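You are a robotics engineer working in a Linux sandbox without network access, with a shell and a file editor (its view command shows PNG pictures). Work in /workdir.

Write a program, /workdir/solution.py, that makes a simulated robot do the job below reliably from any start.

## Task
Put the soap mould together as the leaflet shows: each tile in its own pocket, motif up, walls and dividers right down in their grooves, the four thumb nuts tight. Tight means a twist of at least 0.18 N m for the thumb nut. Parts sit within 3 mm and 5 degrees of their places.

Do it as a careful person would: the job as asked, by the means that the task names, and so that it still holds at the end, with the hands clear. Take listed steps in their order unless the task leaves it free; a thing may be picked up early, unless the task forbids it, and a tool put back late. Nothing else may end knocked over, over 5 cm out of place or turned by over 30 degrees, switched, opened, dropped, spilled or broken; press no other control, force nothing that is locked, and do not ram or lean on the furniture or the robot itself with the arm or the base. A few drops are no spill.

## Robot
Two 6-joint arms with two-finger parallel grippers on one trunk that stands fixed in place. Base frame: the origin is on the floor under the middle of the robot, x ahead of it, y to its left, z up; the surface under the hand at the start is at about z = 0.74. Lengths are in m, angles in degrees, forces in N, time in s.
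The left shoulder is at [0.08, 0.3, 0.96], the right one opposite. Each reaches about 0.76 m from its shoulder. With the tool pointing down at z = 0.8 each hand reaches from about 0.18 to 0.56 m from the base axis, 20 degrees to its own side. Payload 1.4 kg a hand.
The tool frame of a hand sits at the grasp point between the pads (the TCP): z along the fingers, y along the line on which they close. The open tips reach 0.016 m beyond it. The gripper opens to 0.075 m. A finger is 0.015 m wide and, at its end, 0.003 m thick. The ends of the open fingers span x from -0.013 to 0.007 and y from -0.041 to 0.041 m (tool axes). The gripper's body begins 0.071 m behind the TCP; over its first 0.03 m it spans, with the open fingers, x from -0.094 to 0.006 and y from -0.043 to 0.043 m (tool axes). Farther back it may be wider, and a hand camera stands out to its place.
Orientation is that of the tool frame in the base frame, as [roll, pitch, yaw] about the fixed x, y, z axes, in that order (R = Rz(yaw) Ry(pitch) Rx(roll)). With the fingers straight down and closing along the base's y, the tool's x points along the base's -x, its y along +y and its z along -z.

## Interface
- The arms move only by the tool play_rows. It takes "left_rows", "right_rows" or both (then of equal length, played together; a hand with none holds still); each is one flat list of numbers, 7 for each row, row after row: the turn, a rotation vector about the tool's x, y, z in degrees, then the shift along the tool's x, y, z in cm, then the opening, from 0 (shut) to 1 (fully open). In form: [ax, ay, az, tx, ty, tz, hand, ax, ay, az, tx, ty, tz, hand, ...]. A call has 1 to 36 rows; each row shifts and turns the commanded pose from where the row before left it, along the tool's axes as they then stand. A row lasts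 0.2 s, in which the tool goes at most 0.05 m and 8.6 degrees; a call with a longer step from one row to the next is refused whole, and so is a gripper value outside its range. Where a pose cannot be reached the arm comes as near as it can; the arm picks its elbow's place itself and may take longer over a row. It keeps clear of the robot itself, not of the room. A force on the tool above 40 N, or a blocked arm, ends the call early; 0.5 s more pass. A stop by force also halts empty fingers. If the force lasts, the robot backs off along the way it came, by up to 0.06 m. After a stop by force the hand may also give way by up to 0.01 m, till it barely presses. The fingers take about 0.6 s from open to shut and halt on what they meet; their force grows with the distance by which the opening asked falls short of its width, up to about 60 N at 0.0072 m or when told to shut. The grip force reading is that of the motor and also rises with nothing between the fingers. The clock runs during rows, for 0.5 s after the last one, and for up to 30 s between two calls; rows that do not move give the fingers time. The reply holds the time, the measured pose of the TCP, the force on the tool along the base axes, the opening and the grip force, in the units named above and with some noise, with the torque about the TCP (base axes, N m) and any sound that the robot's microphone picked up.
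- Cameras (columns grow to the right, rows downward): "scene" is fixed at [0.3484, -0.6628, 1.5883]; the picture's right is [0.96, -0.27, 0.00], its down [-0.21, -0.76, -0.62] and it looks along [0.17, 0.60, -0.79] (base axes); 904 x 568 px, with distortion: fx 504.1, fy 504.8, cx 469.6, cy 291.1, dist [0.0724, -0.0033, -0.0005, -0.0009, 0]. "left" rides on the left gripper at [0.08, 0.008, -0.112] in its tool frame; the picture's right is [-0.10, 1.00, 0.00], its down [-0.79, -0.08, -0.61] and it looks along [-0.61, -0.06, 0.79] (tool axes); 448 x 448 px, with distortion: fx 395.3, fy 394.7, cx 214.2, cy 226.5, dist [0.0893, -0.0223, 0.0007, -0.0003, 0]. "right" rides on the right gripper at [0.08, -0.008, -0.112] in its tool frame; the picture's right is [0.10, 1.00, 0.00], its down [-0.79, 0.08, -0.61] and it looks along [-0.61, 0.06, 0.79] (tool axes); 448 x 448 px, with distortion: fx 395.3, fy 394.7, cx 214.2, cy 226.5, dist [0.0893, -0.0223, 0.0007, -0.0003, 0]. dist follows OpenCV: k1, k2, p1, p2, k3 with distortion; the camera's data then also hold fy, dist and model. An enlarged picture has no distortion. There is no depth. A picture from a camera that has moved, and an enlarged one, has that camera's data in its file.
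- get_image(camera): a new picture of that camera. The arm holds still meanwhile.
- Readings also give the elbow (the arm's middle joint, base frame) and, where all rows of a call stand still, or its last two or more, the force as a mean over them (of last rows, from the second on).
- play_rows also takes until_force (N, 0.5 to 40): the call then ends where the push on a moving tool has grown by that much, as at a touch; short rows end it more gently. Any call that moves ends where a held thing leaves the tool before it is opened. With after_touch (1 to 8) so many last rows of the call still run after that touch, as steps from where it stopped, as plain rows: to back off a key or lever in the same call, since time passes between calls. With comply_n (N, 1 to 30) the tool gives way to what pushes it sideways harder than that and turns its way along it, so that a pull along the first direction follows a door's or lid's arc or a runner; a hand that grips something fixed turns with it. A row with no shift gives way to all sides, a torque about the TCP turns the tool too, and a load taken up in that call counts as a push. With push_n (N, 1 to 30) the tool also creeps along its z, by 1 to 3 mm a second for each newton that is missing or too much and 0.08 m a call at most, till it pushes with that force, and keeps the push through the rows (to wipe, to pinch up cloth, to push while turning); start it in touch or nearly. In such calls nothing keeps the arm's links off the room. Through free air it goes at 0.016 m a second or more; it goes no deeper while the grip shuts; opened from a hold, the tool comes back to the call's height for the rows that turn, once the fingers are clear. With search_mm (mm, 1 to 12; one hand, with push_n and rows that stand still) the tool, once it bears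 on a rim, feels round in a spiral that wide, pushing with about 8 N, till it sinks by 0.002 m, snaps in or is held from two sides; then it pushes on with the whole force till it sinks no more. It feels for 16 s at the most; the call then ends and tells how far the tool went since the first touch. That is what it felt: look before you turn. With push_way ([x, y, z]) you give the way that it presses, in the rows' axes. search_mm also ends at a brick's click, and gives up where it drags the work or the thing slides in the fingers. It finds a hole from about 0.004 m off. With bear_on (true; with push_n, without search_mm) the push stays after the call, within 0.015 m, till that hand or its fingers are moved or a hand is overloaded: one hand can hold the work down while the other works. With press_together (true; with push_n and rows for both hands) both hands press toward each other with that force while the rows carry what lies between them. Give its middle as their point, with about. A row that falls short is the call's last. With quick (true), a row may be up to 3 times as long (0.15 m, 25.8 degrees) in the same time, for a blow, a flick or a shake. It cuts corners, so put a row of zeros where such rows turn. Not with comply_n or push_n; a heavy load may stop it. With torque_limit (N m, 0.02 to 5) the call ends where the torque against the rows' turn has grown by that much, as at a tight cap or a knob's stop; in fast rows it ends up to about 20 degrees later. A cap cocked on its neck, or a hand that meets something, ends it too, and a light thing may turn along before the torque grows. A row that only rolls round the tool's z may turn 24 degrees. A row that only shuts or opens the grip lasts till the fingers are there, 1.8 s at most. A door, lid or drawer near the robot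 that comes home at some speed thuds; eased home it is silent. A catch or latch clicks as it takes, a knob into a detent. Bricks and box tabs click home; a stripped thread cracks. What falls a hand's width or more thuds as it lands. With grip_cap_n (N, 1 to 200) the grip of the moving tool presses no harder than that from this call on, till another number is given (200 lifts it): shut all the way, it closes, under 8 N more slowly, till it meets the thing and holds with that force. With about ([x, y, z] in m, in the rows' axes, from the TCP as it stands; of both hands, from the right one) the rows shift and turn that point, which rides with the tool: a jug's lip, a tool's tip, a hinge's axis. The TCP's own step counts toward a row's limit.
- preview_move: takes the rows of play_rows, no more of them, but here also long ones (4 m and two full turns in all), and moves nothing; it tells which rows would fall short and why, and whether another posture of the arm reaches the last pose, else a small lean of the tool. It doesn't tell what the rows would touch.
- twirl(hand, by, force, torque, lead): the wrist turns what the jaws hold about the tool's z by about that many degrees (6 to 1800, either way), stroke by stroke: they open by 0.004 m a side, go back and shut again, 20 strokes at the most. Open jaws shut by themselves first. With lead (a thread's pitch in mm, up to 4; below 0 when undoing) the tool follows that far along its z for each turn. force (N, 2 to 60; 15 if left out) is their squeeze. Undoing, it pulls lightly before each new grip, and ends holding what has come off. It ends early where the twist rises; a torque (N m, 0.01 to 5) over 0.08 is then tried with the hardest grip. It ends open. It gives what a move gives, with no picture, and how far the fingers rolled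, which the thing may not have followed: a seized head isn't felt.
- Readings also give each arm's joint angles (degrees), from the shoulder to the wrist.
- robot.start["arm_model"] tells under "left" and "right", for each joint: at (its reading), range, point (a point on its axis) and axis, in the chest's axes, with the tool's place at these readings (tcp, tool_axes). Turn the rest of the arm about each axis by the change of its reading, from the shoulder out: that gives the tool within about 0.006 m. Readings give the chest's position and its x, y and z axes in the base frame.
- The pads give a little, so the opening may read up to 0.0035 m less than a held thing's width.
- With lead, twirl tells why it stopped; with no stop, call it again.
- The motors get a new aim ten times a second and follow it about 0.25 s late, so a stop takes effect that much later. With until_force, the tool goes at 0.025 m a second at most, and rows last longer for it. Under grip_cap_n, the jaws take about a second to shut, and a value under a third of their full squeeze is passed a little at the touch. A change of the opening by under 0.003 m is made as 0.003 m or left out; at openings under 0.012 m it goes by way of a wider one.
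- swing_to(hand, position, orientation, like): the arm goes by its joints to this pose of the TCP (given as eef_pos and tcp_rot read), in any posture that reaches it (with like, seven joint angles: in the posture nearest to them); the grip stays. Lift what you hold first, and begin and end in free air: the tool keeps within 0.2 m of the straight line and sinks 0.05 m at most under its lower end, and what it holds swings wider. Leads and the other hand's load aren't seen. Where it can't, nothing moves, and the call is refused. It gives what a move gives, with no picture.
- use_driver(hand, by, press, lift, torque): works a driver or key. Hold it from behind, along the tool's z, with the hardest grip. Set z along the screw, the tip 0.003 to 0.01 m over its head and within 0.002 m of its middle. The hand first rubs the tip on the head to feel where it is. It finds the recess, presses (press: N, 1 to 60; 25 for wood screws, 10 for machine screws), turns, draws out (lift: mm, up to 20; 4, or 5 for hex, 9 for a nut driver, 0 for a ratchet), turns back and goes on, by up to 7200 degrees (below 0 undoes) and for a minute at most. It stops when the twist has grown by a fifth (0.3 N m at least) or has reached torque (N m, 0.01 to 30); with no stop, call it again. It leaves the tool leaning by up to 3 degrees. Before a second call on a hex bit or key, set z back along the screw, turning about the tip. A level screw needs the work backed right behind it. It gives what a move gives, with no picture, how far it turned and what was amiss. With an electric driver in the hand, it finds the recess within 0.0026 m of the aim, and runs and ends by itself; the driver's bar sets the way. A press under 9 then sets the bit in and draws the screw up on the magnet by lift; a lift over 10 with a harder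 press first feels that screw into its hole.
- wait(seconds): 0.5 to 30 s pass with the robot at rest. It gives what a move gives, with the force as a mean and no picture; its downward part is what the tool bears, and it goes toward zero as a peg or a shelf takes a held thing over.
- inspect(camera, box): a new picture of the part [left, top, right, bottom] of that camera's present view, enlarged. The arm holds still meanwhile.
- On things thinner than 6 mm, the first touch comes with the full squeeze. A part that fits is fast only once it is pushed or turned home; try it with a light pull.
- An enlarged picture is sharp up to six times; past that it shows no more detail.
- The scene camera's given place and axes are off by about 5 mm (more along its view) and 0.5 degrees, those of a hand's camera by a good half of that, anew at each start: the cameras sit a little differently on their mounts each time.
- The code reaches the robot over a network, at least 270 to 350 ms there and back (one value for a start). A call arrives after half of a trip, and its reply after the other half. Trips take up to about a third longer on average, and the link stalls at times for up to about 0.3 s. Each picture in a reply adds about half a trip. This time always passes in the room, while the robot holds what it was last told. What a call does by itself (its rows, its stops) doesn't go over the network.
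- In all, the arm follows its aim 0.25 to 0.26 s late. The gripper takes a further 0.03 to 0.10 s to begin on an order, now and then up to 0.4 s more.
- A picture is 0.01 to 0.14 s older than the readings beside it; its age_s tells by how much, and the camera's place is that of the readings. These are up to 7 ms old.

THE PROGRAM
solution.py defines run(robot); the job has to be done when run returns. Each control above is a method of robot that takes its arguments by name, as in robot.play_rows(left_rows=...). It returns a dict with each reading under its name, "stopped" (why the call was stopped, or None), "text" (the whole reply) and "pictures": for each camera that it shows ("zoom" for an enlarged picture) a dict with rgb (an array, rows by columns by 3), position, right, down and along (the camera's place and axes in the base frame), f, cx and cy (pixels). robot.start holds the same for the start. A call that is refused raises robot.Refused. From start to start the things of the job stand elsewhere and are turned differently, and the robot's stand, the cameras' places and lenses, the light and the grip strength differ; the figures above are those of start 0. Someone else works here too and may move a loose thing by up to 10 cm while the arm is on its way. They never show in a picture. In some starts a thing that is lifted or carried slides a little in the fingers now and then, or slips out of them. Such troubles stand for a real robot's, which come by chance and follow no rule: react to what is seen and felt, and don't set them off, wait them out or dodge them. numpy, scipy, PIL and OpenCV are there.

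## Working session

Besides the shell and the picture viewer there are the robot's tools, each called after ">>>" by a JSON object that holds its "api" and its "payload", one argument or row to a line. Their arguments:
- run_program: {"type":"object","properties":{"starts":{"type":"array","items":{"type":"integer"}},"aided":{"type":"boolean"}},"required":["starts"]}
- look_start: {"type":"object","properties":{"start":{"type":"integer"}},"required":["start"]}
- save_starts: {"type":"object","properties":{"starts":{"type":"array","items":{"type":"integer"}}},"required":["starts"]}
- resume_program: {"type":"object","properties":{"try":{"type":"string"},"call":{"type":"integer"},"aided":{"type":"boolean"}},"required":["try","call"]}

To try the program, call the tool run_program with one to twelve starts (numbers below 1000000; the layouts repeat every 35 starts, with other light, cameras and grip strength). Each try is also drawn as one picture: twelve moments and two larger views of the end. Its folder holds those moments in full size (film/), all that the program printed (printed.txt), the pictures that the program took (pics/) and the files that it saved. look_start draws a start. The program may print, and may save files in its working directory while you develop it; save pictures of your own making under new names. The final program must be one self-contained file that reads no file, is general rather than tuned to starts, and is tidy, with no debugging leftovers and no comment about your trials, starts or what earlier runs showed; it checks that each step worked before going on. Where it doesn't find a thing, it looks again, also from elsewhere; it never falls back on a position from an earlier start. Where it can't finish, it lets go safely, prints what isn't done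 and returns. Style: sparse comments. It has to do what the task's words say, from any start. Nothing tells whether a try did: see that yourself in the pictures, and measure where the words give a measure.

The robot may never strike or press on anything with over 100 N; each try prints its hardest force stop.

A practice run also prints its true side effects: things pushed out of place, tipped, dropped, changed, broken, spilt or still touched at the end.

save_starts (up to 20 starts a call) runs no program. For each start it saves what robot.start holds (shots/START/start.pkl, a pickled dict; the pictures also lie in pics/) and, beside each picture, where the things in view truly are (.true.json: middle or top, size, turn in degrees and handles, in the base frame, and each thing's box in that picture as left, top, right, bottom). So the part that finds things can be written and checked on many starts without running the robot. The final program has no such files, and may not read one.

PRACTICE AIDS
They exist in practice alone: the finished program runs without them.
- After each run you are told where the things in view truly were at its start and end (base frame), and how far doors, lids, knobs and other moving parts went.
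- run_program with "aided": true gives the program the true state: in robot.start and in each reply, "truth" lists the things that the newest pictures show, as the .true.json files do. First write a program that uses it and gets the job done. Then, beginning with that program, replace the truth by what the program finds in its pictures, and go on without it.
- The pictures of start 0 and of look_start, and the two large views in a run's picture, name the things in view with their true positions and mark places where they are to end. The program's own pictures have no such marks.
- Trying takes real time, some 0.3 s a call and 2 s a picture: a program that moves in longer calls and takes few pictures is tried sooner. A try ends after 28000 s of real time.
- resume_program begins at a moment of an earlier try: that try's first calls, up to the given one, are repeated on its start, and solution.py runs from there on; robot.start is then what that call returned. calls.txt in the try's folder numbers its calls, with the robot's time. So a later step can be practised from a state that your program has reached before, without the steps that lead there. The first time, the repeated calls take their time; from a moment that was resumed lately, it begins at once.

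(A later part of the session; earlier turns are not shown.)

```bash
cd /workdir && cat src/40_plan.py
```

```text
# ---------------------------------------------------------------- planning

def grid(*ranges, step):
    axes = [np.linspace(a, b, int(np.ceil((b - a) / step)) + 1) for a, b in ranges]
    return np.array(list(itertools.product(*axes)))


def hull_points(box, step, margin):
    points = grid(*box, step=step)
    points = points[(abs(points[:, :, None] - np.array(box)) < 1e-9).any((1, 2))]
    return np.c_[points, np.full(len(points), margin)]


def gripper_points():
    """Points on a finger and on the rest of the hand, each with the room that it needs."""
    finger = []
    for z in np.r_[15.5:0:-3, -2:-61:-5.5] * MM:
        back, front, thick = (np.interp(-z, -FINGER[:, 0], FINGER[:, i]) for i in (1, 2, 3))
        room = np.interp(z, (-0.04, 0, 0.012), (0.003, 0.001, 0.0005))
        finger += [(x, y, z, room) for x, y in grid((back, front), (0, thick), step=0.0065) if y in (0, thick) or x in (back, front)]
    body = [hull_points([(-0.095, 0.006), (-0.048, 0.048), (-0.1, -0.06)], 0.014, 0.008),
            hull_points([(0.073, 0.097), (-0.02, 0.02), (-0.133, -0.109)], 0.013, 0.008),
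            [(x, 0, -0.132, 0.012) for x in (0.0, 0.02, 0.04, 0.06)],
            [(-0.044, 0, z, 0.045) for z in (-0.12, -0.15, -0.18, -0.21)]]
    return np.array(finger), np.vstack(body)


FINGER_POINTS, BODY_POINTS = gripper_points()
PART_POINTS = {kind: hull_points(s.hull[0], 0.007 if kind != 'base' else 0.02, 0) for kind, s in SHAPES.items() if s.size.any()}


def hand_points(opening, held=None):
    finger = FINGER_POINTS + (0, opening / 2, 0, 0)
    clouds = [finger, finger * (1, -1, 1, 1), BODY_POINTS]
    if held:
        clouds.append(np.c_[apply(held.T, PART_POINTS[held.kind][:, :3]), PART_POINTS[held.kind][:, 3]])
    return np.vstack(clouds)


def box_distance(points, boxes):
    d = np.maximum(boxes[:, :, 0] - points[:, None], points[:, None] - boxes[:, :, 1])
    return (np.linalg.norm(np.maximum(d, 0), axis=2) + np.minimum(d.max(2), 0)).min(1)


def clearance(T, cloud, things, enough=0.012, table=True):
    """The least room to spare between the points of a cloud at this pose and the things, the deck or the table."""
    points, need = apply(T, cloud[:, :3]), cloud[:, 3]
    least = min(enough, (points[:, 2] - need).min() - TABLE) if table else enough
    low, high = (points - need[:, None]).min(0), (points + need[:, None]).max(0)
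    for thing in [DECK, *things]:
        W, hull = thing.world, thing.shape.hull
        middle, half = apply(W, hull[0].mean(1)), abs(W[:3, :3]) @ np.ptp(hull[0], axis=1) / 2
        if np.maximum(low - middle - half, middle - half - high).max() < least:
            local = (points - W[:3, 3]) @ W[:3, :3]
            near = box_distance(local, hull) - need < least
            if near.any():
                least = min(least, (box_distance(local[near], thing.shape.boxes) - need[near]).min())
    return least


def in_sight(eye, points, things):
    hidden = [blocked(apply(inverse(t.world), eye), apply(inverse(t.world), points), t.shape.boxes) for t in [DECK, *things]]
    return ~np.any(hidden, 0)


def viewpoints(arm, target, distances, slopes=(25, 85), count=3000):
    """Postures from which the hand's camera sees the target over the fingers, with the directions that it looks in."""
    azimuth, slope, roll = RNG.uniform((-np.pi, slopes[0] * DEG, -np.pi), (np.pi, slopes[1] * DEG, np.pi), (count, 3)).T
    ways = np.c_[np.cos(azimuth) * np.cos(slope), np.sin(azimuth) * np.cos(slope), -np.sin(slope)]
    level = unit(np.cross(ways, UP))
    right = level * np.cos(roll)[:, None] + np.cross(ways, level) * np.sin(roll)[:, None]
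    C = np.tile(np.eye(4), (count, 1, 1))
    C[:, :3] = np.stack([right, np.cross(ways, right), ways, target - ways * RNG.uniform(*distances, (count, 1))], -1)
    poses = C @ pose(turn((-0.2, 0, 0))) @ inverse(arm.camera.T)
    postures = arm.solve(poses)
    good = (arm.ease(postures) > 4 * DEG) & (poses[:, 0, 3] > 0.22) & (poses[:, 2, 2] < -0.3)
    return postures[good], ways[good]


def overlooks(arm, targets, distances):
    """Postures for looking at any of the targets from well above everything."""
    postures = viewpoints(arm, RNG.choice(targets, 12000), distances, (40, 88), 12000)[0]
    poses = arm.truly(postures)
    extremes = poses @ np.array([(0, 0, 0.016, 1), (0.1, 0, -0.11, 1), (-0.096, 0, -0.047, 1), (-0.044, 0, -0.2, 1)]).T
    x, y, z = np.moveaxis(extremes[:, :3], 1, 0)
    return postures[(z.min(1) > TABLE + 0.135) & (x.max(1) < 0.64) & (abs(y * arm.side - 0.21).max(1) < 0.38) & (poses[:, 0, 3] > 0.24)]


CELLS = grid((0.2, 0.9), (-0.66, 0.66), (TABLE + 0.01,) * 2, step=0.03)
CELLS = CELLS[np.hypot(CELLS[:, 0] - 0.06, abs(CELLS[:, 1]) - 0.3) < 0.85]


def coverage(cameras):
    """How well each hand camera's pose sees each cell of the table."""
    rows = []
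    for C in cameras:
        x, y, z = apply(inverse(C), CELLS).T
        inside = (abs(x) < 0.5 * z) & (y > -0.52 * z) & (y < z * np.where(abs(x) < 0.2 * z, 0.3, -0.12))
        sight = C[:3, 3] - CELLS
        rows.append(np.minimum(0.4 * sight[:, 2] / (sight ** 2).sum(1), 1) * inside * in_sight(C[:3, 3], CELLS, []))
    return np.array(rows).reshape(-1, len(CELLS))


def raised(T, height):
    return shift(z=height) @ T


def lifted(arm, q, height):
    """A posture with the tool that high over the same spot, leaning outwards as far as the reach asks for."""
    T = arm.truly(q)
    if T[2, 3] >= height:
        return q
    T[2, 3] = height
    across = np.cross(unit((T[:3, 3] - arm.foot) * (1, 1, 0)), UP)
    leans = np.r_[0:60:3, -3:-30:-3] * DEG
    postures = arm.solve([about(T[:3, 3], across * lean) @ T for lean in leans])
    return postures[(np.minimum(arm.ease(postures), min(arm.ease(q), 3 * DEG)) - 0.02 * abs(leans)).argmax()]


def lookout(arm, T):
    """A pose near this one from which the robot's deck does not hide what is under the hand."""
    spot = np.r_[T[0, 3] - 0.03, T[1, 3], TABLE]
    poses = np.array([about(T[:3, 3], (0, lean * DEG, 0)) @ T for lean in range(0, 31, 5)])
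    for pose_, ease in zip(poses, arm.ease(arm.solve(poses))):
        if ease > 0 and in_sight((pose_ @ arm.camera.T)[:3, 3], spot[None], [])[0]:
            return pose_
    return T


def route(arm, goal, things):
    """Postures that lead to the goal by the lowest way over everything."""
    cloud = hand_points(max(arm.asked, arm.opening), arm.held)
    ends = [clearance(arm.truly(q), cloud, things) for q in (arm.q, goal)]
    best = None
    for height in TABLE + np.array([0.05, 0.075, 0.1, 0.125, 0.15, 0.18, 0.21, 0.25]):
        way = [arm.q, lifted(arm, arm.q, height), lifted(arm, goal, height), goal]
        fine = np.vstack([np.linspace(a, b, int(abs(b - a) @ (0.5, 0.5, 0.4, 0.3, 0.3, 0.2) / 0.012) + 2)
                          for a, b in zip(way, way[1:])])
        poses = arm.truly(fine)
        room = np.inf
        for T in RNG.permutation(poses):
            allowed = [end + 0.25 * gap(T, E)[0] - 0.002 for end, E in zip(ends, poses[[0, -1]])]
            room = min(room, clearance(T, cloud, things, 0.02) - min(0.015, *allowed))
            if best and room < best[0]:
                break
        if not best or room > best[0]:
            best = room, [q for q, last in zip(way[1:], way) if abs(q - last).max() > 1e-6]
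        if room >= 0:
            break
    return best[1]


# For each kind: heights of the fingertips over its underside, places along it, and how far the tool may lean across it.
GRIPS = {'tile': ((7,), (0, 8, 16), 0), 'long wall': ((29,), (0, 14, 45, 60), 12), 'end wall': ((31,), (0, 15, 30), 12),
         'long divider': ((33,), (0, 14, 45), 4), 'cross divider': ((33,), (18, 32, 45), 4), 'bar': ((2,), (0, 15, 30, 50), 0)}
# How far a part travels straight down into its place.
ENTRY = {'tile': 0.0054, 'long wall': 0.071, 'end wall': 0.05, 'long divider': 0.05, 'cross divider': 0.05, 'bar': 0.021,
         'nut': 0.0}
HOVER = 0.03


def tip_pose(yaw, tilt, point):
    """The tool's pose with the middle of the fingertips over a point, and their lowest corner at its height."""
    T = downward(yaw, tilt)
    tips = apply(T, [(-0.005, 0, 0.0155), (0.0065, 0, 0.0155)])
    T[:3, 3] = np.array(point) - np.r_[tips.mean(0)[:2], tips[:, 2].min()]
    return T


def grasps_of(kind):
    """Poses of the tool in the part's frame, and how bad each is."""
    if kind == 'nut':
        return np.array([downward(a * DEG, 0, (0, 0, 0.019)) for a in range(0, 360, 10)]), np.zeros(36)
    heights, places, _ = GRIPS[kind]
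    options = list(itertools.product((0, np.pi), range(-25, 46, 5), heights, {*places, *(-p for p in places)}))
    poses = [tip_pose(yaw, tilt * DEG, (place * MM, 0, height * MM)) for yaw, tilt, height, place in options]
    scale = 12 if kind == 'tile' else 25
    return np.array(poses), np.array([((tilt - 5) / 20) ** 2 + (place / scale) ** 2 for _, tilt, _, place in options])


GRASPS = {kind: grasps_of(kind) for kind in ENTRY}


def strain(arm, poses, rise):
    """How awkward it is for the arm to be at these poses and that much above them."""
    q = arm.solve(np.array([poses, raised(poses, rise)]))
    ease = arm.ease(q).min(0)
    return np.where(ease > 0, (np.maximum(20 * DEG - ease, 0) / (10 * DEG)) ** 2 + ((q[0, :, 4] - np.pi / 2) / 0.9) ** 2, np.inf)


class Plan:
    def __init__(self, arm, grasp, lean, opening, goal, cost):
        self.arm, self.grasp, self.lean, self.opening, self.goal, self.cost = arm, grasp, lean, opening, goal, cost

    def pick(self, part):
        return leaning(part.world, self.grasp, self.lean)


def leaning(W, grasps, lean):
    top = shift(z=0.04)
    return W @ top @ pose(turn((lean, 0, 0))) @ inverse(top) @ grasps


def plan(arm, part, goals, things, at=None, entry=None):
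    """The best way to take a part and put it at one of the goals, or None."""
    grasps, cost = GRASPS[part.kind]
    others = [t for t in things if t is not part]
    lying = Thing(part.kind, part.world if at is None else at)
    width, most = part.shape.size[1], GRIPS.get(part.kind, (0, 0, 0))[2]
    entry = ENTRY[part.kind] if entry is None else entry
    leans = np.linspace(-most, most, 5 if most else 1) * DEG
    picking = np.array([strain(arm, leaning(lying.world, grasps, a), HOVER) + (a / (4 * DEG)) ** 2 for a in leans])
    total = np.array([cost + picking.min(0) + strain(arm, goal @ grasps, entry + 0.008) for goal in goals])
    best, takes = None, {}

    def take(g):
        T = leaning(lying.world, grasps[g], leans[picking[:, g].argmin()])
        if clearance(arm.forward(arm.solve(T)), hand_points(width + 0.018), [], table=False) < 0:
            return -1, 0
        options = []
        for spare in (0.018, 0.011, 0.006):
            opening = min(width + spare, WIDEST)
            if clearance(T, hand_points(opening + 0.02), [lying], table=False) < 0.001 or clearance(T, hand_points(opening), []) < 0:
                break
            options.append((min(clearance(T, hand_points(opening), others, table=False), spare / 2 - 0.0005), opening))
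            if options[-1][0] > 0.005:
                break
        return max(options, default=(-1, 0))

    for k, g in zip(*np.unravel_index(np.argsort(total, None), total.shape)):
        if total[k, g] >= (best.cost if best else np.inf):
            break
        if g not in takes:
            takes[g] = take(g)
        room, opening = takes[g]
        if room < 0.0003:
            continue
        there = clearance(goals[k] @ grasps[g], hand_points(width + 0.003), others, table=False)
        value = total[k, g] + (max(0.005 - room, 0) / 0.002) ** 2 + (max(0.003 - there, 0) / 0.0015) ** 2
        if there > 0 and (not best or value < best.cost):
            best = Plan(arm, grasps[g], leans[picking[:, g].argmin()], opening, goals[k], value)
    return best


def slot(x, y, z, *yaws):
    return [flat(x * MM, y * MM, z * MM, yaw * DEG) for yaw in yaws]


# The leaflet's steps: for each place in the base's frame, what goes there and the poses that it may have.
STEPS = [
    [(colour, 'tile', slot(x, y, PLATE - POCKET_DEPTH, 90, -90)) for colour, (x, y) in POCKETS.items() if x == 0],
    [(colour, 'tile', slot(x, y, PLATE - POCKET_DEPTH, 90, -90)) for colour, (x, y) in POCKETS.items() if x != 0],
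    [('long wall', 'long wall', slot(0, y, PLATE, 180 * (y > 0))) for y in (83.5, -83.5)],
    [('end wall', 'end wall', slot(x, 0, PLATE, np.sign(x) * 90)) for x in (89, -89)],
    [('long divider', 'long divider', slot(0, 0, PLATE, 0, 180))],
    [('cross divider', 'cross divider', slot(x, 0, PLATE, 90, -90)) for x in (28.5, -28.5)],
    [('bar', 'bar', slot(x, 0, PLATE + 50, 90, -90)) for x in (104, -104)],
    [('nut', 'nut', slot(x, y, STUD_TOP, *range(0, 360, 10))) for x, y in STUDS],
]
```

```bash
cd /workdir && cat src/50_find.py
```

```text
# ---------------------------------------------------------------- finding things anywhere on the table

# Logarithms of red and of blue over green.
COLOURS = {'wood': (0.11, -0.22), 'dark wood': (0.32, -0.3), 'white': (0, -0.02), 'brass': (0.24, -0.76), 'red': (0.75, 0),
           'pink': (0.21, 0.07), 'purple': (0.2, 0.39), 'blue': (-0.34, 0.25), 'teal': (-0.74, 0.02), 'yellow': (0.03, -0.45),
           'orange': (0.37, -0.53)}
MATERIALS = {'base': 'wood', 'long wall': 'wood', 'end wall': 'wood', 'long divider': 'white', 'cross divider': 'white',
             'bar': 'dark wood', 'rack': 'dark wood', 'nut': 'brass'}


def likeness(rgb, colour):
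    """How well pixels match a colour, paler or deeper as the light may make it."""
    tone, wanted = np.log(rgb + np.float32(8)), np.array(COLOURS[MATERIALS.get(colour, colour)], np.float32)
    chroma = tone[..., ::2] - tone[..., 1:2]
    depth = np.clip(chroma @ wanted / (wanted @ wanted), np.interp(rgb.max(-1), (200, 255), (0.75, 0.45)), 1.5)
    match = 1 / (1 + ((chroma - depth[..., None] * wanted) ** 2).sum(-1) / (0.2 if colour == 'nut' else 0.1) ** 2) ** 2
    return np.where(rgb.min(-1) > 225, np.maximum(match, 0.4), match) * (rgb.max(-1) > 35)


def straight_edges(view):
    finder = cv2.createLineSegmentDetector(cv2.LSD_REFINE_STD)
    found = [finder.detect(cv2.sqrt(view.rgb[..., c] * np.float32(255)).astype(np.uint8))[0] for c in (0, 1)]
    ends = np.vstack([np.zeros((0, 1, 4))] + [f for f in found if f is not None]).reshape(-1, 2, 2)
    return ends[view.inside(ends.mean(1)) & (np.linalg.norm(ends[:, 0] - ends[:, 1], axis=1) > 12)]


class Rest:
    """A way in which a part can lie, by the turn that takes it there and its height over the table."""

    def __init__(self, kind, angles=(0, 0, 0), height=0.0):
        R, size = turn(np.array(angles) * DEG), SHAPES[kind].size
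        self.size = abs(R) @ size
        self.top = TABLE + height + self.size[2]
        self.T = pose(R, (0, 0, self.top - self.size[2] / 2) - R[:, 2] * size[2] / 2)
        a, b = self.size[:2]
        if kind == 'nut':
            self.outline = np.array([(a / 2 * np.cos(k), b / 2 * np.sin(k)) for k in np.arange(21) * np.pi / 10])
        else:
            ring = rectangle(a, b)
            self.outline = np.vstack([np.linspace(p, q, int(np.hypot(*np.subtract(p, q)) ** 0.5 * 30) + 2)[:-1]
                                      for p, q in zip(ring, ring[1:] + ring[:1])] + ring[:1])
        self.face = self.outline[::2] * (0.94 if kind == 'base' else 0.65)

    def guesses(self, view, name):
        """Places (x, y, yaw) that would explain something in the picture."""
        if name == 'nut':
            _, _, stats, middles = cv2.connectedComponentsWithStats((likeness(cv2.blur(view.rgb, (3, 3)), name) > 0.3) * view.free)
            spots = view.on_plane(middles[1:][stats[1:, 4] > 20], self.top - 0.002)
            return (np.c_[spots, 0 * spots[:, 0]][:, None] + grid((-0.004, 0.004), (-0.004, 0.004), (0, 0), step=0.002)).reshape(-1, 3)
        if view.lines is None:
            view.lines = straight_edges(view)
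        ends = view.on_plane(view.lines.reshape(-1, 2), self.top).reshape(-1, 2, 2)
        ends = np.vstack([ends, ends[:, ::-1]])
        length, along = np.linalg.norm(ends[:, 1] - ends[:, 0], axis=1), unit(ends[:, 1] - ends[:, 0])
        rows = []
        for (a, b), extra in ((self.size[:2], 0), (self.size[1::-1], np.pi / 2)):
            k = (length > 0.2 * a) & (length < a + 0.008) & (a > 0.03)
            for side in (1, -1):
                middle = ends[k, 0] + along[k] * a / 2 + side * along[k, ::-1] * (-1, 1) * b / 2
                rows.append(np.c_[middle, np.arctan2(along[k, 1], along[k, 0]) + extra])
        return np.vstack(rows)

    def rate(self, view, places, name):
        """How much of the top's outline and colour the picture shows at each place, and the share of it that is in view."""
        def pixels(points):
            z = places[:, :1] + 1j * places[:, 1:2] + np.exp(1j * places[:, 2:]) * (points @ (1, 1j))
            uv = view.project(np.stack([z.real, z.imag, 0 * z.real + self.top], -1))
            return uv, np.moveaxis(np.clip(np.round(uv), 0, view.size - 1).astype(int), -1, 0)
        uv, (u, v) = pixels(self.outline)
        seen, way = view.inside(uv[:, :-1]), np.diff(uv, axis=1)
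        layer = np.round(np.arctan2(way[..., 0], -way[..., 1]) / np.pi * DIRECTIONS).astype(int) % DIRECTIONS
        edge = (view.edge_maps(2.0)[layer, v[:, :-1] + 1, u[:, :-1] + 1] * seen).mean(1) / 50
        uv, (u, v) = pixels(self.face)
        seen_face = view.inside(uv)
        colour = (likeness(view.rgb[v, u], name) * seen_face).sum(1) / np.maximum(seen_face.sum(1), 1)
        return edge * colour, seen.mean(1)


def candidates(views, name, rests, count):
    """The likeliest poses of a thing."""
    found = []
    for rest in rests:
        places = [np.zeros((0, 3))]
        for view in views:
            guesses = rest.guesses(view, name)
            guesses = guesses[(guesses[:, 0] > 0.17) & (np.hypot(guesses[:, 0] - 0.06, abs(guesses[:, 1]) - 0.3) < 0.88)]
            if len(guesses):
                value, share = rest.rate(view, guesses, name)
                places.append(guesses[np.argsort(-value / (share + 0.3))[:60]])
        places = np.vstack(places)
        if len(places):
            value, share = np.sum([rest.rate(view, places, name) for view in views], 0)
            found += zip(value / (share + 0.7), places, [rest] * len(places))
    best = []
    for value, place, rest in sorted(found, key=lambda f: -f[0]):
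        if value < 0.08 or len(best) == count:
            break
        if not any(rest is r and np.hypot(*(place - p)[:2]) < 0.008 and abs(wrap(place[2] - p[2], np.pi)) < 0.1 for p, r in best):
            best.append((place, rest))
    return [flat(*place[:2], 0, place[2]) @ rest.T for place, rest in best]


def overlap(a, b):
    middle = a.shape.hull[0].mean(1)
    inner = middle + (PART_POINTS[a.kind][:, :3] - middle) * np.maximum(1 - 0.008 / a.shape.size, 0)
    return gap(a.world, b.world)[0] < 0.3 and box_distance(apply(inverse(b.world) @ a.world, inner), b.shape.boxes).min() < 0.001


def surface(thing):
    """A ring of points on whichever face is uppermost."""
    W, size, k = thing.world, thing.shape.size, np.arange(24) * np.pi / 12
    axis = abs(W[2, :3]).argmax()
    ring = np.roll(np.c_[np.full(24, 0.5 * np.sign(W[2, axis])), 0.35 * np.cos(k), 0.35 * np.sin(k)], axis, 1)
    return apply(W, ring * size + UP * size[2] / 2) + UP * 0.0005


def showing(view, points, things):
    uv = view.project(points)
    return uv[view.inside(uv) & in_sight(view.camera.world[:3, 3], points, [*things, *view.screens])]


def shade(views, points, colour, things=()):
    """How well the points match a colour where the views show them."""
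    pixels = [view.rgb[tuple(np.round(showing(view, points, things)).astype(int).T[::-1])] for view in views]
    return np.r_[0, likeness(np.vstack([np.zeros((0, 3))] + pixels), colour)].mean()


def best_views(views, thing, count=4):
    points = surface(thing)
    worth = [len(showing(v, points, [])) * v.f[0] / np.linalg.norm(v.camera.world[:3, 3] - points.mean(0)) for v in views]
    return [views[i] for i in np.argsort(worth)[::-1][:count] if worth[i] > 0]


def examine(views, thing, prior, others, riders=(), closely=True):
    """Fits a thing to the views that show it best, each of which may be a little off, and tells how well they bear it out."""
    views = best_views(views, thing)
    cameras = {view.camera: view.doubt for view in views}
    fit = Fit(views, [thing, *riders], {thing: prior, **cameras}, others, spacing=4)
    fit.search([thing, *cameras] if len(views) == 1 else [thing], count=800)
    for camera in cameras if closely else ():
        fit.search([camera], count=300)
    support, points = fit.refine((4.0, 3.0, 2.0, 1.5)).support()
    for camera in cameras:
        camera.T = fit.start[camera]
    return support * points / (points + 3)


def flipped(thing, axis):
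    return thing.T @ about(UP * thing.shape.size[2] / 2, np.eye(3)[axis] * np.pi)


def orient(views, thing, prior, others, axis):
    """Like examine, but also tries the thing the other way round."""
    options = []
    for T in (thing.T, flipped(thing, axis)):
        thing.T = T
        value = examine(views, thing, prior, others)
        stripe = apply(thing.world, grid((-0.04, 0.04), (-0.098, -0.096), (0.0201, 0.0201), step=0.004))
        options.append((value + (shade(views, stripe, 'red', others) if thing.kind == 'base' else 0), value, thing.T))
    _, value, thing.T = max(options, key=lambda option: option[0])
    return value


def find_rack(views, rack, dividers, known):
    """Finds the rack by the dividers that stand in it, and tells whether it did."""
    options = []
    for T in candidates(views, 'cross divider', [Rest(d.kind, height=0.006) for d in dividers[:2]], 6):
        for y in RACK_SLOTS:
            rack.T = T @ shift(y=-y, z=-0.006)
            if not any(overlap(rack, t) for t in known):
                options.append((examine(views, rack, on_table((6, 2), 1.5), known, dividers, False), rack.T))
    value, rack.T = max(options, key=lambda option: option[0], default=(0, rack.T))
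    options = []
    for order in np.array([np.roll([d.T for d in dividers], k, 0) for k in range(3)]):
        for divider, T in zip(dividers, order):
            divider.T = T
        options.append((examine(views, rack, on_table((6, 2), 1), known, dividers), rack.T, order))
    value, rack.T, order = max(options, key=lambda option: option[0])
    for divider, T in zip(dividers, order):
        divider.T = T
    return value > 0.66


def detect(views, wanted, known, fallen=False):
    """Moves the wanted things to where the views show them, and gives those that they do show."""
    found, prior = [], spread((5, 5, 4), (4, 4, 2)) if fallen else on_table(3, 2)
    for name in dict.fromkeys(t.name for t in wanted):
        group = [t for t in wanted if t.name == name]
        kind, options = group[0].kind, []
        rests = [Rest(kind)]
        if fallen and kind not in ('base', 'rack'):
            rests += [Rest(kind, angles, height) for angles in ((0, 0, 0), (90, 0, 0)) for height in (0, 0.01, 0.02)][1:]
        for T in candidates(views, name, rests, len(group) * (8 if fallen else 3) + 3):
            trial = Thing(kind, T, name)
            if not any(overlap(trial, t) for t in known + found):
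                value = examine(views, trial, prior, known + found, closely=False)
                if shade(best_views(views, trial), surface(trial), name, known + found) > 0.25:
                    options.append((value, trial))
        for value, trial in sorted(options, key=lambda option: -option[0]):
            if value > 0.5 and group and not any(overlap(trial, t) for t in known + found):
                found.append(group.pop())
                found[-1].parent, found[-1].T = None, trial.T
    for thing in list(found):
        others = [t for t in known + found if t is not thing]
        axis = 2 if 'wall' in thing.kind or thing.kind == 'base' else 0 if fallen and thing.kind not in ('tile', 'bar') else None
        value = examine(views, thing, prior / 2, others) if axis is None else orient(views, thing, prior / 2, others, axis)
        thing.value = value
        if value < 0.68:
            found.remove(thing)
    return found
```

```bash
cd /workdir && cat src/60_job.py
```

```text
# ---------------------------------------------------------------- the job

class Job:
    def __init__(self, robot):
        self.rig = Rig(robot)
        self.things, self.placed, self.base = [], [], None

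    def around(self, *but):
        return [t for t in self.things if t not in but]

    def obstacles(self, arm):
        return self.around(arm.held) + self.rig.other(arm).body()

    def swing(self, arm, T, opening=None):
        goal = arm.solve(T) if np.ndim(T) == 2 else T
        if arm.ease(goal) < -6 * DEG:
            raise Trouble(f'the {arm.name} arm cannot reach there')
        if opening is not None:
            arm.asked = opening
        way = route(arm, goal, self.obstacles(arm))
        if way:
            self.rig.follow({arm: self.rig.rows_through(arm, way)})
        arm.fix = np.eye(4)
        arm.take(arm.read)

    def park(self, arm):
        rest = np.array([-40, 12, 0, 0, 90, 0]) * DEG + np.array([0, 0, 92, 76, 0, 0]) * DEG
        if abs(arm.q - rest).max() > 5 * DEG:
            self.swing(arm, rest)

    def use(self, arm):
        self.park(self.rig.other(arm))

    def find_mount(self, arm, pictures):
        views = [View(p, arm.camera) for p in pictures]
        fingers = Thing('fingers', np.eye(4), parent=arm.tool)
        fit = Fit(views, [fingers], {arm.camera: spread(3, 0.25)}, spacing=3).search(count=6000).search(count=300).refine()
        if fit.support()[0] < 0.55:
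            fit.undo()

    def calibrate(self, arm):
        self.use(arm)
        postures = overlooks(arm, apply(self.base.world, grid((-0.04, 0.04), (-0.04, 0.04), (0.02, 0.02), step=0.02)), (0.22, 0.44))[:150]
        for _ in range(16):
            if len(arm.sightings) >= 6:
                return
            if len(arm.sightings) < 2:
                steepness = -(arm.truly(postures) @ arm.camera.T)[:, 2, 2]
                worth = steepness + 0.1 * RNG.random(len(postures))
            else:
                worth = np.linalg.slogdet(arm.camera_doubt(postures))[1] - 0.3 * abs(postures - arm.q).max(1)
            self.swing(arm, postures[worth.argmax()], WIDEST)
            postures = np.delete(postures, worth.argmax(), 0)
            view = self.rig.look(arm)
            view.camera = Node(arm.camera.world)
            doubt = np.linalg.cholesky(arm.camera_doubt(arm.q))
            fit = Fit([view], [self.base], {view.camera: doubt}, self.around())
            fit.search(count=20000 if len(arm.sightings) < 3 else 4000).search(count=300).refine()
            support, points = fit.support()
            if support > 0.68 and points > 60:
                arm.learn(view.camera.T, fit.error(view.camera))
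        if len(arm.sightings) < 4:
            raise Trouble(f'the {arm.name} camera does not make out the base')

    def scan(self, arm, wanted, count):
        """Pictures from this hand of the cells that are most wanted; lowers the want for those seen."""
        near = np.clip(0.6 + 5 * arm.side * CELLS[:, 1], 0.1, 1)
        postures = overlooks(arm, CELLS[wanted * near > 0.3 * max(wanted * near)], (0.25, 0.5))[:500]
        seen, views = coverage(arm.truly(postures) @ arm.camera.T), []
        for _ in range(count if len(postures) else 0):
            gain = seen @ (wanted * near) / (1 + 0.1 * abs(postures - arm.q).max(1))
            if gain.max() < 8:
                break
            self.use(arm)
            self.swing(arm, postures[gain.argmax()], WIDEST)
            views.append(self.rig.look(arm).frozen())
            wanted *= 1 - 0.7 * seen[gain.argmax()]
        return views

    def sight(self, arm, part, reach=5):
        """Fits the things on the table to a new picture from this hand; tells whether the part is there."""
        view = self.rig.look(arm)
        near = [t for t in self.around() if t is part or t.parent is None and gap(t.world, part.world)[0] < 0.13]
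        priors = {t: on_table(reach, 0.6 * reach) if t is part else on_table(3, 1.5) for t in near}
        priors[arm.tool] = spread(1.5, 0.3)
        fit = Fit([view], near, priors, self.around())
        fit.search([part, arm.tool], [part])
        for t in near:
            if t is not part:
                fit.search([t], [t], 500)
        support, points = fit.refine().support(part)
        if support < 0.55 or points < 12:
            fit.undo()
            return False
        arm.keep_fix()
        return True

    def pick(self, way, part):
        arm, rig = way.arm, self.rig
        self.use(arm)
        self.swing(arm, lookout(arm, raised(way.pick(part), HOVER)), way.opening)
        for reach in (5, 2, 2):
            if not self.sight(arm, part, reach):
                raise Trouble(f'the {part.name} is not where it was')
            hover = lookout(arm, raised(way.pick(part), HOVER))
            if gap(arm.tool.T, hover)[0] < 0.003:
                break
            rig.move(arm, hover)
        T = way.pick(part)
        rig.settle(arm, raised(T, part.shape.size[2] - (T[2, 3] - part.world[2, 3] - 0.019)), 0.001, tries=2)
        rig.move(arm, T, step=0.012)
        rig.settle(arm, T, 0.0012, tries=2)
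        if gap(arm.tool.T, T)[0] > 0.004:
            raise Trouble(f'the hand does not get down to the {part.name}')
        rig.grip({arm: 0})
        if not -0.004 < arm.opening - part.shape.size[1] < 0.002:
            raise Trouble(f'the fingers missed the {part.name}')
        part.attach(arm.tool)
        across = part.T[:3, 1] * np.sign(part.T[1, 1])
        part.T = pose(turn(np.cross(across, (0, 1, 0)))) @ part.T
        part.T[1, 3] -= (part.T @ np.r_[0, 0, part.shape.size[2] / 2, 1])[1]
        arm.held = part
        rig.move(arm, raised(T, HOVER), step=0.015)

    def observe(self, arm, goal, part):
        """Brings this hand's camera to where it sees the ends of the part go into their places."""
        length, _, height = part.shape.size
        entry = ENTRY[part.kind]
        points = apply(goal, grid((-length / 2, length / 2), (0, 0), (max(entry, height) + 0.002, entry + height), step=length / 6))
        postures, ways = viewpoints(arm, points.mean(0), max(0.2, 0.06 + 0.85 * length) + np.array([0, 0.14]), (20, 60))
        cameras = arm.truly(postures) @ arm.camera.T
        facing = abs(ways @ goal[:3, 1]) if part.kind != 'nut' else np.hypot(*ways.T[:2])
        worth = facing - 2 * np.linalg.norm(cameras[:, :3, 3] - points.mean(0), axis=1) - 0.05 * abs(postures - arm.q).max(1)
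        things, cloud, best = self.obstacles(arm), hand_points(WIDEST), (-np.inf, None)
        hand = self.rig.other(arm).body()
        things += [Thing(t.kind, raised(t.world, rise)) for t in hand for rise in (-entry - 0.012, 0.03)]
        for i in np.argsort(-worth)[:200]:
            if worth[i] < best[0]:
                break
            X = apply(inverse(cameras[i]), points)
            uv = X[:, :2] / X[:, 2:]
            seen = (abs(uv[:, 0]) < 0.5) & (uv[:, 1] > -0.54) & (uv[:, 1] < 0.1) & in_sight(cameras[i, :3, 3], points, hand)
            value = worth[i] + 2 * (seen.mean() - 1)
            if value > best[0] and clearance(arm.truly(postures[i]), cloud, things, 0.03) >= 0.025:
                best = value, postures[i]
        if best[1] is not None:
            self.swing(arm, best[1], WIDEST)
        return best[1] is not None

    def watch(self, arms, part, doubt):
        """Fits the part, and the mould under it, to new pictures from these hands."""
        k = doubt
        mould = [self.base] + [t for t in self.placed if t is not part]
        priors = {t: on_table(0.35 * k, 0.1 * k) for t in mould if t.kind != 'tile'}
        priors.update({arm.tool: spread(1.5 * k, 0.3 * k) for arm in arms})
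        priors[self.base] = on_table(3 * k, 1.2 * k)
        priors[part] = spread((3 * k, 0.3, 2 * k), (0.15, 3 * k, 0.25)) if part is arms[0].held else spread((1, 1, 3), (0.5, 2, 0.4))
        fit = Fit([self.rig.look(arm) for arm in arms], [part] + mould, priors, self.things, spacing=4)
        fit.search([self.base] + [arm.tool for arm in arms], mould, 4000).search([part], [part], 3000).refine()
        for arm in arms:
            arm.keep_fix()
        return fit

    def misfit(self, part, where):
        """How far each corner of the part's underside is from its place."""
        points = corners(part.shape.hull[0])[::2]
        return apply(inverse(self.base.world @ where) @ part.world, points) - points

    def place(self, arm, where):
        rig, part = self.rig, arm.held
        entry = ENTRY[part.kind]
        tool_at = lambda height: raised(self.base.world @ where @ inverse(part.T), height)
        self.swing(arm, tool_at(entry + 0.012))
        arms = [arm]
        if part.kind != 'tile' and self.observe(rig.other(arm), self.base.world @ where, part):
            arms.append(rig.other(arm))
        self.watch(arms, part, 1)
        for _ in range(3):
            rig.settle(arm, tool_at(entry + 0.0025), 0.0005, 0.07, 3)
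            self.watch(arms, part, 0.35)
            say('   hover', (self.misfit(part, where)[[0, 3]] * 1e3 - (0, 0, entry * 1e3)).round(1).ravel())
            if abs(self.misfit(part, where)[:, :2]).max() < 0.0007:
                break
        for attempt in range(8):
            self.rig.play({arm: rig.reachable(arm, self.stirred(part, arm.tool.T, tool_at(entry - 0.004), min(0.001 * attempt, 0.002)))})
            self.watch(arms, part, 0.6)
            say('   dip', attempt, (self.misfit(part, where)[[0, 3]] * 1e3 - (0, 0, entry * 1e3)).round(1).ravel(), rig.reply[arm.name + '_ft_force'], 'lag', (arm.tool.T[:3, 3] - tool_at(entry - 0.004)[:3, 3]) * 1e3)
            if self.misfit(part, where)[:, 2].max() < entry - 0.002:
                break
        else:
            raise Trouble(f'the {part.name} does not go in')
        for attempt in range(6):
            if attempt == 0:
                rig.play({arm: rig.rows_along(arm, [tool_at(-0.002)], 0.005)}, until_force=18)
            else:
                T = tool_at(self.misfit(part, where)[:, 2].mean())
                self.press(arm, self.stirred(part, T, T, min(0.001 * attempt, 0.002)), 8)
            self.watch(arms, part, 0.6)
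            say('   down', attempt, (self.misfit(part, where)[[0, 3]] * 1e3).round(1).ravel(), rig.reply[arm.name + '_ft_force'], 'lag', (arm.tool.T[:3, 3] - tool_at(0)[:3, 3]) * 1e3)
            if self.misfit(part, where)[:, 2].max() < 0.002:
                break
        else:
            raise Trouble(f'the {part.name} does not go home')
        rig.grip({arm: part.shape.size[1] + 0.004})
        arm.held = None
        part.parent, part.T = self.base, where.copy()
        self.placed.append(part)
        rig.move(arm, raised(arm.tool.T, HOVER), step=0.015)
        self.watch(arms, part, 0.6)
        say('  CHECK', part.name, (self.misfit(part, where)[[0, 3]] * 1e3).round(1).ravel())
        part.T = where.copy()

    def stirred(self, part, start, end, size):
        """Poses from start to end, and then round and round the end."""
        middle, lever = (end @ part.T)[:3, 3], part.shape.size[0] / 2
        poses = line(start, end, 0.002)
        for i, k in enumerate(np.arange(14) * np.pi / 3 + RNG.uniform(0, 6) if size else ()):
            r = size * min((i + 2) / 8, 1)
            poses.append(shift(r * np.cos(k), r * np.sin(k)) @ about(middle, UP * 0.6 * r / lever * np.sin(0.6 * k)) @ end)
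        return poses + [end]

    def press(self, arm, poses, force=4, **options):
        """Lets the tool creep straight down while it goes through these poses."""
        path = self.rig.reachable(arm, poses + [raised(poses[-1], -0.01)])
        way = arm.read[:3, :3].T @ unit(path.pop()[:3, 3] - path[-1][:3, 3])
        return self.rig.play({arm: path}, push_n=force, push_way=way.tolist(), **options)
```

```bash
cd /workdir && cat dev/debug.py dev/t1.py dev/t2.py dev/t4.py dev/p3.py dev/core.py dev/build.py
```

```text
# ======== development only
import pickle, time, os, traceback
np.set_printoptions(precision=2, suppress=True, linewidth=170)
DBG = dict(calls=0, fits=0, t0=time.time())
def say(*a): print(f"[{DBG['calls']} {time.time()-DBG['t0']:.0f}s]", *a, flush=True)
def tw(T): return to_twist(T)*[1e3,1e3,1e3,57.3,57.3,57.3]
class Tap:
    def __init__(s, robot): s._r=robot; s.start=robot.start; s.Refused=robot.Refused; s.truth={}
    def __getattr__(s, name):
        def call(**k):
            r=getattr(s._r,name)(**k); DBG['calls']+=1
            if r.get('stopped'): say('STOPPED',name,r['stopped'])
            if name not in('play_rows','get_image','inspect') or 'search_mm' in k or 'sound' in r['text'] or 'hear' in r['text']: say(name,'TEXT',[l for l in r['text'].split('\n') if not l.startswith(('left_','right_','chest','truth'))][:4])
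            if 'truth' in r: DBG['truth']=r['truth']
            return r
        return call
def overlay(view,edges):
    im=view.rgb[...,::-1].copy()
    for e in edges:
        if e.view is not view: continue
        for u,c,o in zip(e.uv,e.clear,e.offset):
            x,y=np.round(u).astype(int)
            if x>=0 and y>=0: im[y:y+2,x:x+2]=(255,0,255) if c>.2 and abs(o)<1 else (255,255,0)
    return im
_refine=Fit.refine
def refine(self,*a,**k):
    _refine(self,*a,**k)
    import sys
    who=sys._getframe(1).f_code.co_name
    if who in DBG.get('quiet',()): return self
    DBG['fits']+=1; os.makedirs('fits',exist_ok=True)
    cv2.imwrite(f"fits/{DBG['calls']:04d}_{who}.jpg",np.hstack([cv2.resize(overlay(v,self.edges),None,fx=448/v.rgb.shape[0],fy=448/v.rgb.shape[0]) for v in self.views]))
    moved={n:tw(inverse(self.start[n])@n.T) for n in self.priors}
    main=[t for t in self.things if t in self.priors and (t.parent is None or not isinstance(t.parent,Thing))][:3]
    say(' fit',who,'%.2f/%d'%self.support(),'|'.join(f"{t.name} %.2f/%d {moved[t].round(1)}"%self.support(t) for t in main),*[moved[n].round(1) for n in moved if not isinstance(n,Thing)])
    return self
Fit.refine=refine
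_play=Rig.play
def play(self,paths,**o):
    r=_play(self,paths,**o)
    if 'push_n' in o or DBG.get('verbose'):
        for arm,p in paths.items(): say('  play',arm.name,len(p),'pos',arm.tool.T[:3,3]*1e3,'off',(arm.read[:3,3]-p[-1][:3,3])*1e3,(rotvec(arm.read[:3,:3]@p[-1][:3,:3].T)/DEG).round(1),'F',self.reply[arm.name+'_ft_force'],'w %.1f'%(arm.opening*1e3))
    return r
Rig.play=play
def truth_things(truth):
    out=[]
    for t in truth:
        n=t['name']; kind={'mould base':'base','clamp bar':'bar','thumb nut':'nut'}.get(n,'tile' if 'tile' in n else n)
        out.append(Thing(kind,flat(*t['centre'][:2],t['foot_top_z'][0],(t['yaw']+90*(kind=='tile'))*DEG),n.split()[0] if kind=='tile' else kind))
    return out
def checkpoint(job):
    r=job.rig.robot; job.rig.robot=None; rep=job.rig.reply; job.rig.reply=None
    os.makedirs('ck',exist_ok=True); open(f"ck/{DBG['calls']}.pkl",'wb').write(dumps(job)); job.rig.robot=r; job.rig.reply=rep; say('checkpoint')
import io
class _P(pickle.Pickler):
    def persistent_id(s,o):
        if isinstance(o,type) and o.__name__ in globals() and globals()[o.__name__] is o: return ('c',o.__name__)
        if isinstance(o,Shape): return ('s',[k for k,v in SHAPES.items() if v is o][0])
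    def reducer_override(s,o):
        if not isinstance(o,type) and type(o).__name__ in globals() and globals()[type(o).__name__] is type(o) and hasattr(o,'__dict__'):
            import copyreg; return copyreg._reconstructor,(type(o),object,None),o.__dict__
        return NotImplemented
class _U(pickle.Unpickler):
    def persistent_load(s,p): return globals()[p[1]] if p[0]=='c' else SHAPES[p[1]]
def dumps(o): b=io.BytesIO(); _P(b).dump(o); return b.getvalue()
def restore(path,robot):
    job=_U(open(path,'rb')).load(); job.rig.robot=robot; DBG['calls']=int(os.path.basename(path)[:-4])
    if robot is not None and 'left_eef_pos' in robot.start: job.rig.update(robot.start)
    return job

def resume(robot):
    import glob
    t=robot.start['t'] if 't' in robot.start else float(robot.start['text'].split('t: ')[1].split()[0])
    if t==0: return None
    best=[]
    for f in glob.glob('/workdir/runs/*/ck/*.pkl'):
        n=int(os.path.basename(f)[:-4]); c=os.path.dirname(f)+'/../calls.txt'
        if not os.path.exists(c): continue
        for l in open(c):
            w=l.split()
            if w and w[0]==str(n) and abs(float(w[1])-t)<0.06: best.append(f)
    f=sorted(best)[-1]; job=restore(f,robot); say('resumed',f); return job
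FORCE=14
def run(robot):
    robot=Tap(robot); job=resume(robot)
    if not job:
        job=Job(robot); rig=job.rig
        job.things=truth_things(robot.start['truth']); job.base=job.things[0]
        D=[t for t in job.things if 'divider' in t.kind]; T=D[0].T.copy(); T[:3,3]=np.mean([d.T[:3,3] for d in D],0)-(0,0,.006); job.things.append(Thing('rack',T))
        for arm in rig.arms:
            job.find_mount(arm,[robot.start['pictures'][arm.name]])
        for arm in rig.arms: job.calibrate(arm)
        job.park(rig.right)
        checkpoint(job)
    rig=job.rig
    for step in STEPS[2*any('wall' in p.kind for p in job.placed):7]:
        for name,kind,slots in step:
            if any(gap(p.T,s)[0]<.006 and p.kind==kind for p in job.placed for s in slots): continue
            arm=rig.right if kind in('tile','bar') else rig.left
            t0=time.time()
            ways=[(plan(arm,p,[job.base.world@s for s in slots],job.things),p) for p in job.things if p.name==name and p not in job.placed]
            ways=[w for w in ways if w[0]]
            if not ways: say('no plan',name); continue
            way,part=min(ways,key=lambda w:w[0].cost)
            say('PLAN',name,'cost %.1f'%way.cost,'grasp',way.grasp[:3,3]*1e3,'tilt %.0f'%(np.arcsin(way.grasp[0,2])/DEG),'open',way.opening,'%.1fs'%(time.time()-t0))
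            where=inverse(job.base.world)@way.goal
            try: job.pick(way,part); job.place(arm,where); checkpoint(job)
            except Trouble as e:
                say('TROUBLE',e)
                if arm.held: print(' '*2100+'.'); return
                rig.grip({arm:way.opening}); rig.move(arm,raised(arm.tool.T,.03))
    job.park(rig.left); job.park(rig.right); checkpoint(job); print(' '*2100+'.')
def nut_at(job,where,part): return (tw(inverse(job.base.world@where)@part.world)).round(1)
def tau(rig,arm):
    F=np.array(rig.reply[arm.name+'_ft_force']); M=np.array(rig.reply[arm.name+'_moment']); r=arm.read[:3,0]*.044
    return 'Mz %.2f tau6 %.2f'%(M[2],(M+np.cross(r,F))[2]),F
def run(robot):
    robot=Tap(robot); job=resume(robot); rig=job.rig; arm=rig.right
    arms,part,where=job.info
    def span(p):
        yaws=np.arctan2(*(p-arm.foot)[1::-1])+np.arange(150,-150,-2)*DEG
        ok=arm.ease(arm.solve([downward(a,0,p) for a in yaws]))>3*DEG
        runs=[list(g) for k,g in itertools.groupby(range(len(ok)),lambda i:ok[i]) if k]
        r=max(runs,key=len); return yaws[r[0]],yaws[r[-1]]
    z=nut_at(job,where,part)[2]*MM
    def centre(): return (job.base.world@where)[:3,3]+UP*(z+.019)
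    hi,lo=span(centre()); say('span',hi/DEG,lo/DEG)
    a=hi
    for cap,n in ((22,7),(35,6),(200,8)):
        rig.grip({arm:0},grip_cap_n=cap)
        for i in range(n):
            a-=6*DEG
            rig.play({arm:rig.reachable(arm,[downward(a,0,centre())]*3)})
            b=lo+wrap(np.arctan2(-arm.tool.T[1,0],-arm.tool.T[0,0])-lo-2)+2
            say(cap,'cmd %.1f got %.1f'%((hi-a)/DEG,(hi-b)/DEG),*tau(rig,arm),'w %.1f'%(arm.opening*1e3),rig.reply['right_finger_force'],((arm.tool.T[:3,3]-centre())*1e3).round(1))
        rig.grip({arm:.04}); say('open',*tau(rig,arm))
        B=job.base.T.copy(); mould=[job.base]+job.placed; DBG['quiet']=('run',)
        fit=Fit([rig.look(arm)],mould,{part:spread((0,0,1),0),job.base:on_table(4,3),arm.tool:spread(.7,.15)},job.things,spacing=3)
        fit.search([job.base,arm.tool],mould,4000).search([part],[part],100).refine(); arm.keep_fix(); say('base',tw(inverse(B)@job.base.T)[[0,1,5]].round(1),nut_at(job,where,part))
    print(' '*2100+'.')
def keep(view): return dict(rgb=view.rgb,f=view.f[0],fy=view.f[1],cx=view.centre[0],cy=view.centre[1],dist=view.dist,C=view.camera.world,free=np.packbits(view.free),screens=[(t.kind,t.world) for t in view.screens[1:]])
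def run(robot):
    robot=Tap(robot); job=Job(robot); rig=job.rig; out={}
    for arm in rig.arms:
        if 'pictures' in robot.start and arm.name in robot.start['pictures']: job.find_mount(arm,[robot.start['pictures'][arm.name]])
        else: rig.grip({arm:WIDEST}); job.find_mount(arm,[rig.picture(arm.name)])
    for arm in rig.arms: job.park(arm)
    pic=rig.picture('scene'); body=rig.left.body()+rig.right.body()
    v=View(pic,rig.scene,body); out['scene']=keep(v); truth=DBG['truth']
    uv=v.project(grid((.3,.8),(-.25,.25),(TABLE,TABLE),step=.5)); c=uv.mean(0); h=max(np.ptp(uv,axis=0)/v.size)*v.size/2
    c=np.clip(c,h,v.size-h); z=rig.picture('scene',np.r_[c-h,c+h]); out['zoom']=keep(View(z,Node(camera_pose(z)),body)); say('zoom',z['f'],camera_pose(z)-rig.scene.T)
    truth=truth+[t for t in robot.start.get('truth',[]) if not any(u['centre']==t['centre'] for u in truth)]
    job.base=[t for t in truth_things(truth) if t.kind=='base'][0]; job.things=[job.base]
    wanted=np.ones(len(CELLS)); out['hand']=[]; out['cal']=[]
    look=rig.look
    def spy(arm,box=None):
        v=look(arm,box); last.append(v); truth.extend(t for t in DBG['truth'] if not any(u['centre']==t['centre'] for u in truth)); return v
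    rig.look=spy
    for arm in rig.arms:
        last=[]; job.calibrate(arm); out['cal']+=[keep(v) for v in last]
        out['hand']+=[keep(v) for v in job.scan(arm,wanted,7)]; say('left over',wanted.sum(),len(out['hand']))
    out['truth']=truth; pickle.dump(out,open('log.pkl','wb')); del rig.look; job.park(rig.right); checkpoint(job); print(' '*2100+'.')
from core import *
R=Arm('right')
def nutpose(yaw,tilt,p):
    T=downward(yaw,tilt); tips=apply(T,[(-.005,0,.0155),(.0065,0,.0155)]); T[:3,3]=np.array(p)-np.r_[apply(T,(0,0,.009))[:2],tips[:,2].min()]; return T
for r in (.3,.4,.46,.48,.5,.52,.54,.56,.58,.6):
    o=[]
    for tilt in(-10,0,8,15,22,30,38):
        yaws=np.arange(150,-150,-2)*DEG; ok=R.ease(R.solve([nutpose(a,tilt*DEG,(.06+r,-.3,.826)) for a in yaws]))>3*DEG
        o.append(max([len(list(g))*2 for k,g in itertools.groupby(ok) if k] or [0]))
    print(r,o)
for kind,z in(('tile',.7546),('long wall',.76),('end wall',.76),('cross divider',.76),('bar',.81)):
    g,c=GRASPS[kind]
    for phi in(0,30,60,75,90):
        o=[]
        for r in np.arange(.44,.66,.02):
            v=(c+strain(R,flat(.06+r,-.3,z,phi*DEG)@g,ENTRY[kind]+.008)).min(); o.append('%4.1f'%v if v<99 else '  - ')
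        print('%-13s %2d'%(kind,phi),*o)
import sys,pickle,time,glob,json; sys.path.insert(0,'/workdir/dev')
for _f in sorted(glob.glob('/workdir/src/*.py')): exec(compile(open(_f).read(),_f,'exec'))
from sheet import sheet
np.set_printoptions(precision=3,suppress=True,linewidth=170)
def overlay(view,edges,k=1):
    im=view.rgb[...,::-1].copy(); im[view.free==0]=im[view.free==0]//2+np.uint8([40,0,0])
    im=cv2.resize(im,None,fx=k,fy=k,interpolation=cv2.INTER_CUBIC)
    for e in edges:
        if e.view is not view or not len(e.owner): continue
        if not hasattr(e,'clear'): e.locate({}).measure(1.5)
        for u,c,o in zip(e.uv,e.clear,e.offset):
            x,y=np.round((u+.5)*k-.5).astype(int)
            im[max(y,0):max(y+2,0),max(x,0):max(x+2,0)]=(255,0,255) if c>.2 and abs(o)<1 else (255,255,0)
    return im
def truth_things(truth,rack=True):
    out=[]
    for t in truth:
        n=t['name']; kind={'mould base':'base','clamp bar':'bar','thumb nut':'nut'}.get(n,'tile' if 'tile' in n else n)
        out.append(Thing(kind,flat(*t['centre'][:2],t['foot_top_z'][0],(t['yaw']+90*(kind=='tile'))*DEG),n.split()[0] if kind=='tile' else kind))
    D=[t for t in out if 'divider' in t.kind]
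    if rack and len(D)==3:
        T=D[0].T.copy(); T[:3,3]=np.mean([d.T[:3,3] for d in D],0)-(0,0,.006); out.append(Thing('rack',T))
    return out
def tw(T): return to_twist(T)*[1e3,1e3,1e3,57.3,57.3,57.3]
import glob,sys
def source(extra=()):
    return ''.join(open(f).read() for f in sorted(glob.glob('/workdir/src/*.py')))+''.join('\n'+open(f).read() for f in extra)
if __name__=='__main__':
    open('/workdir/solution.py','w').write(source(sys.argv[1:]).rstrip()+'\n')
```

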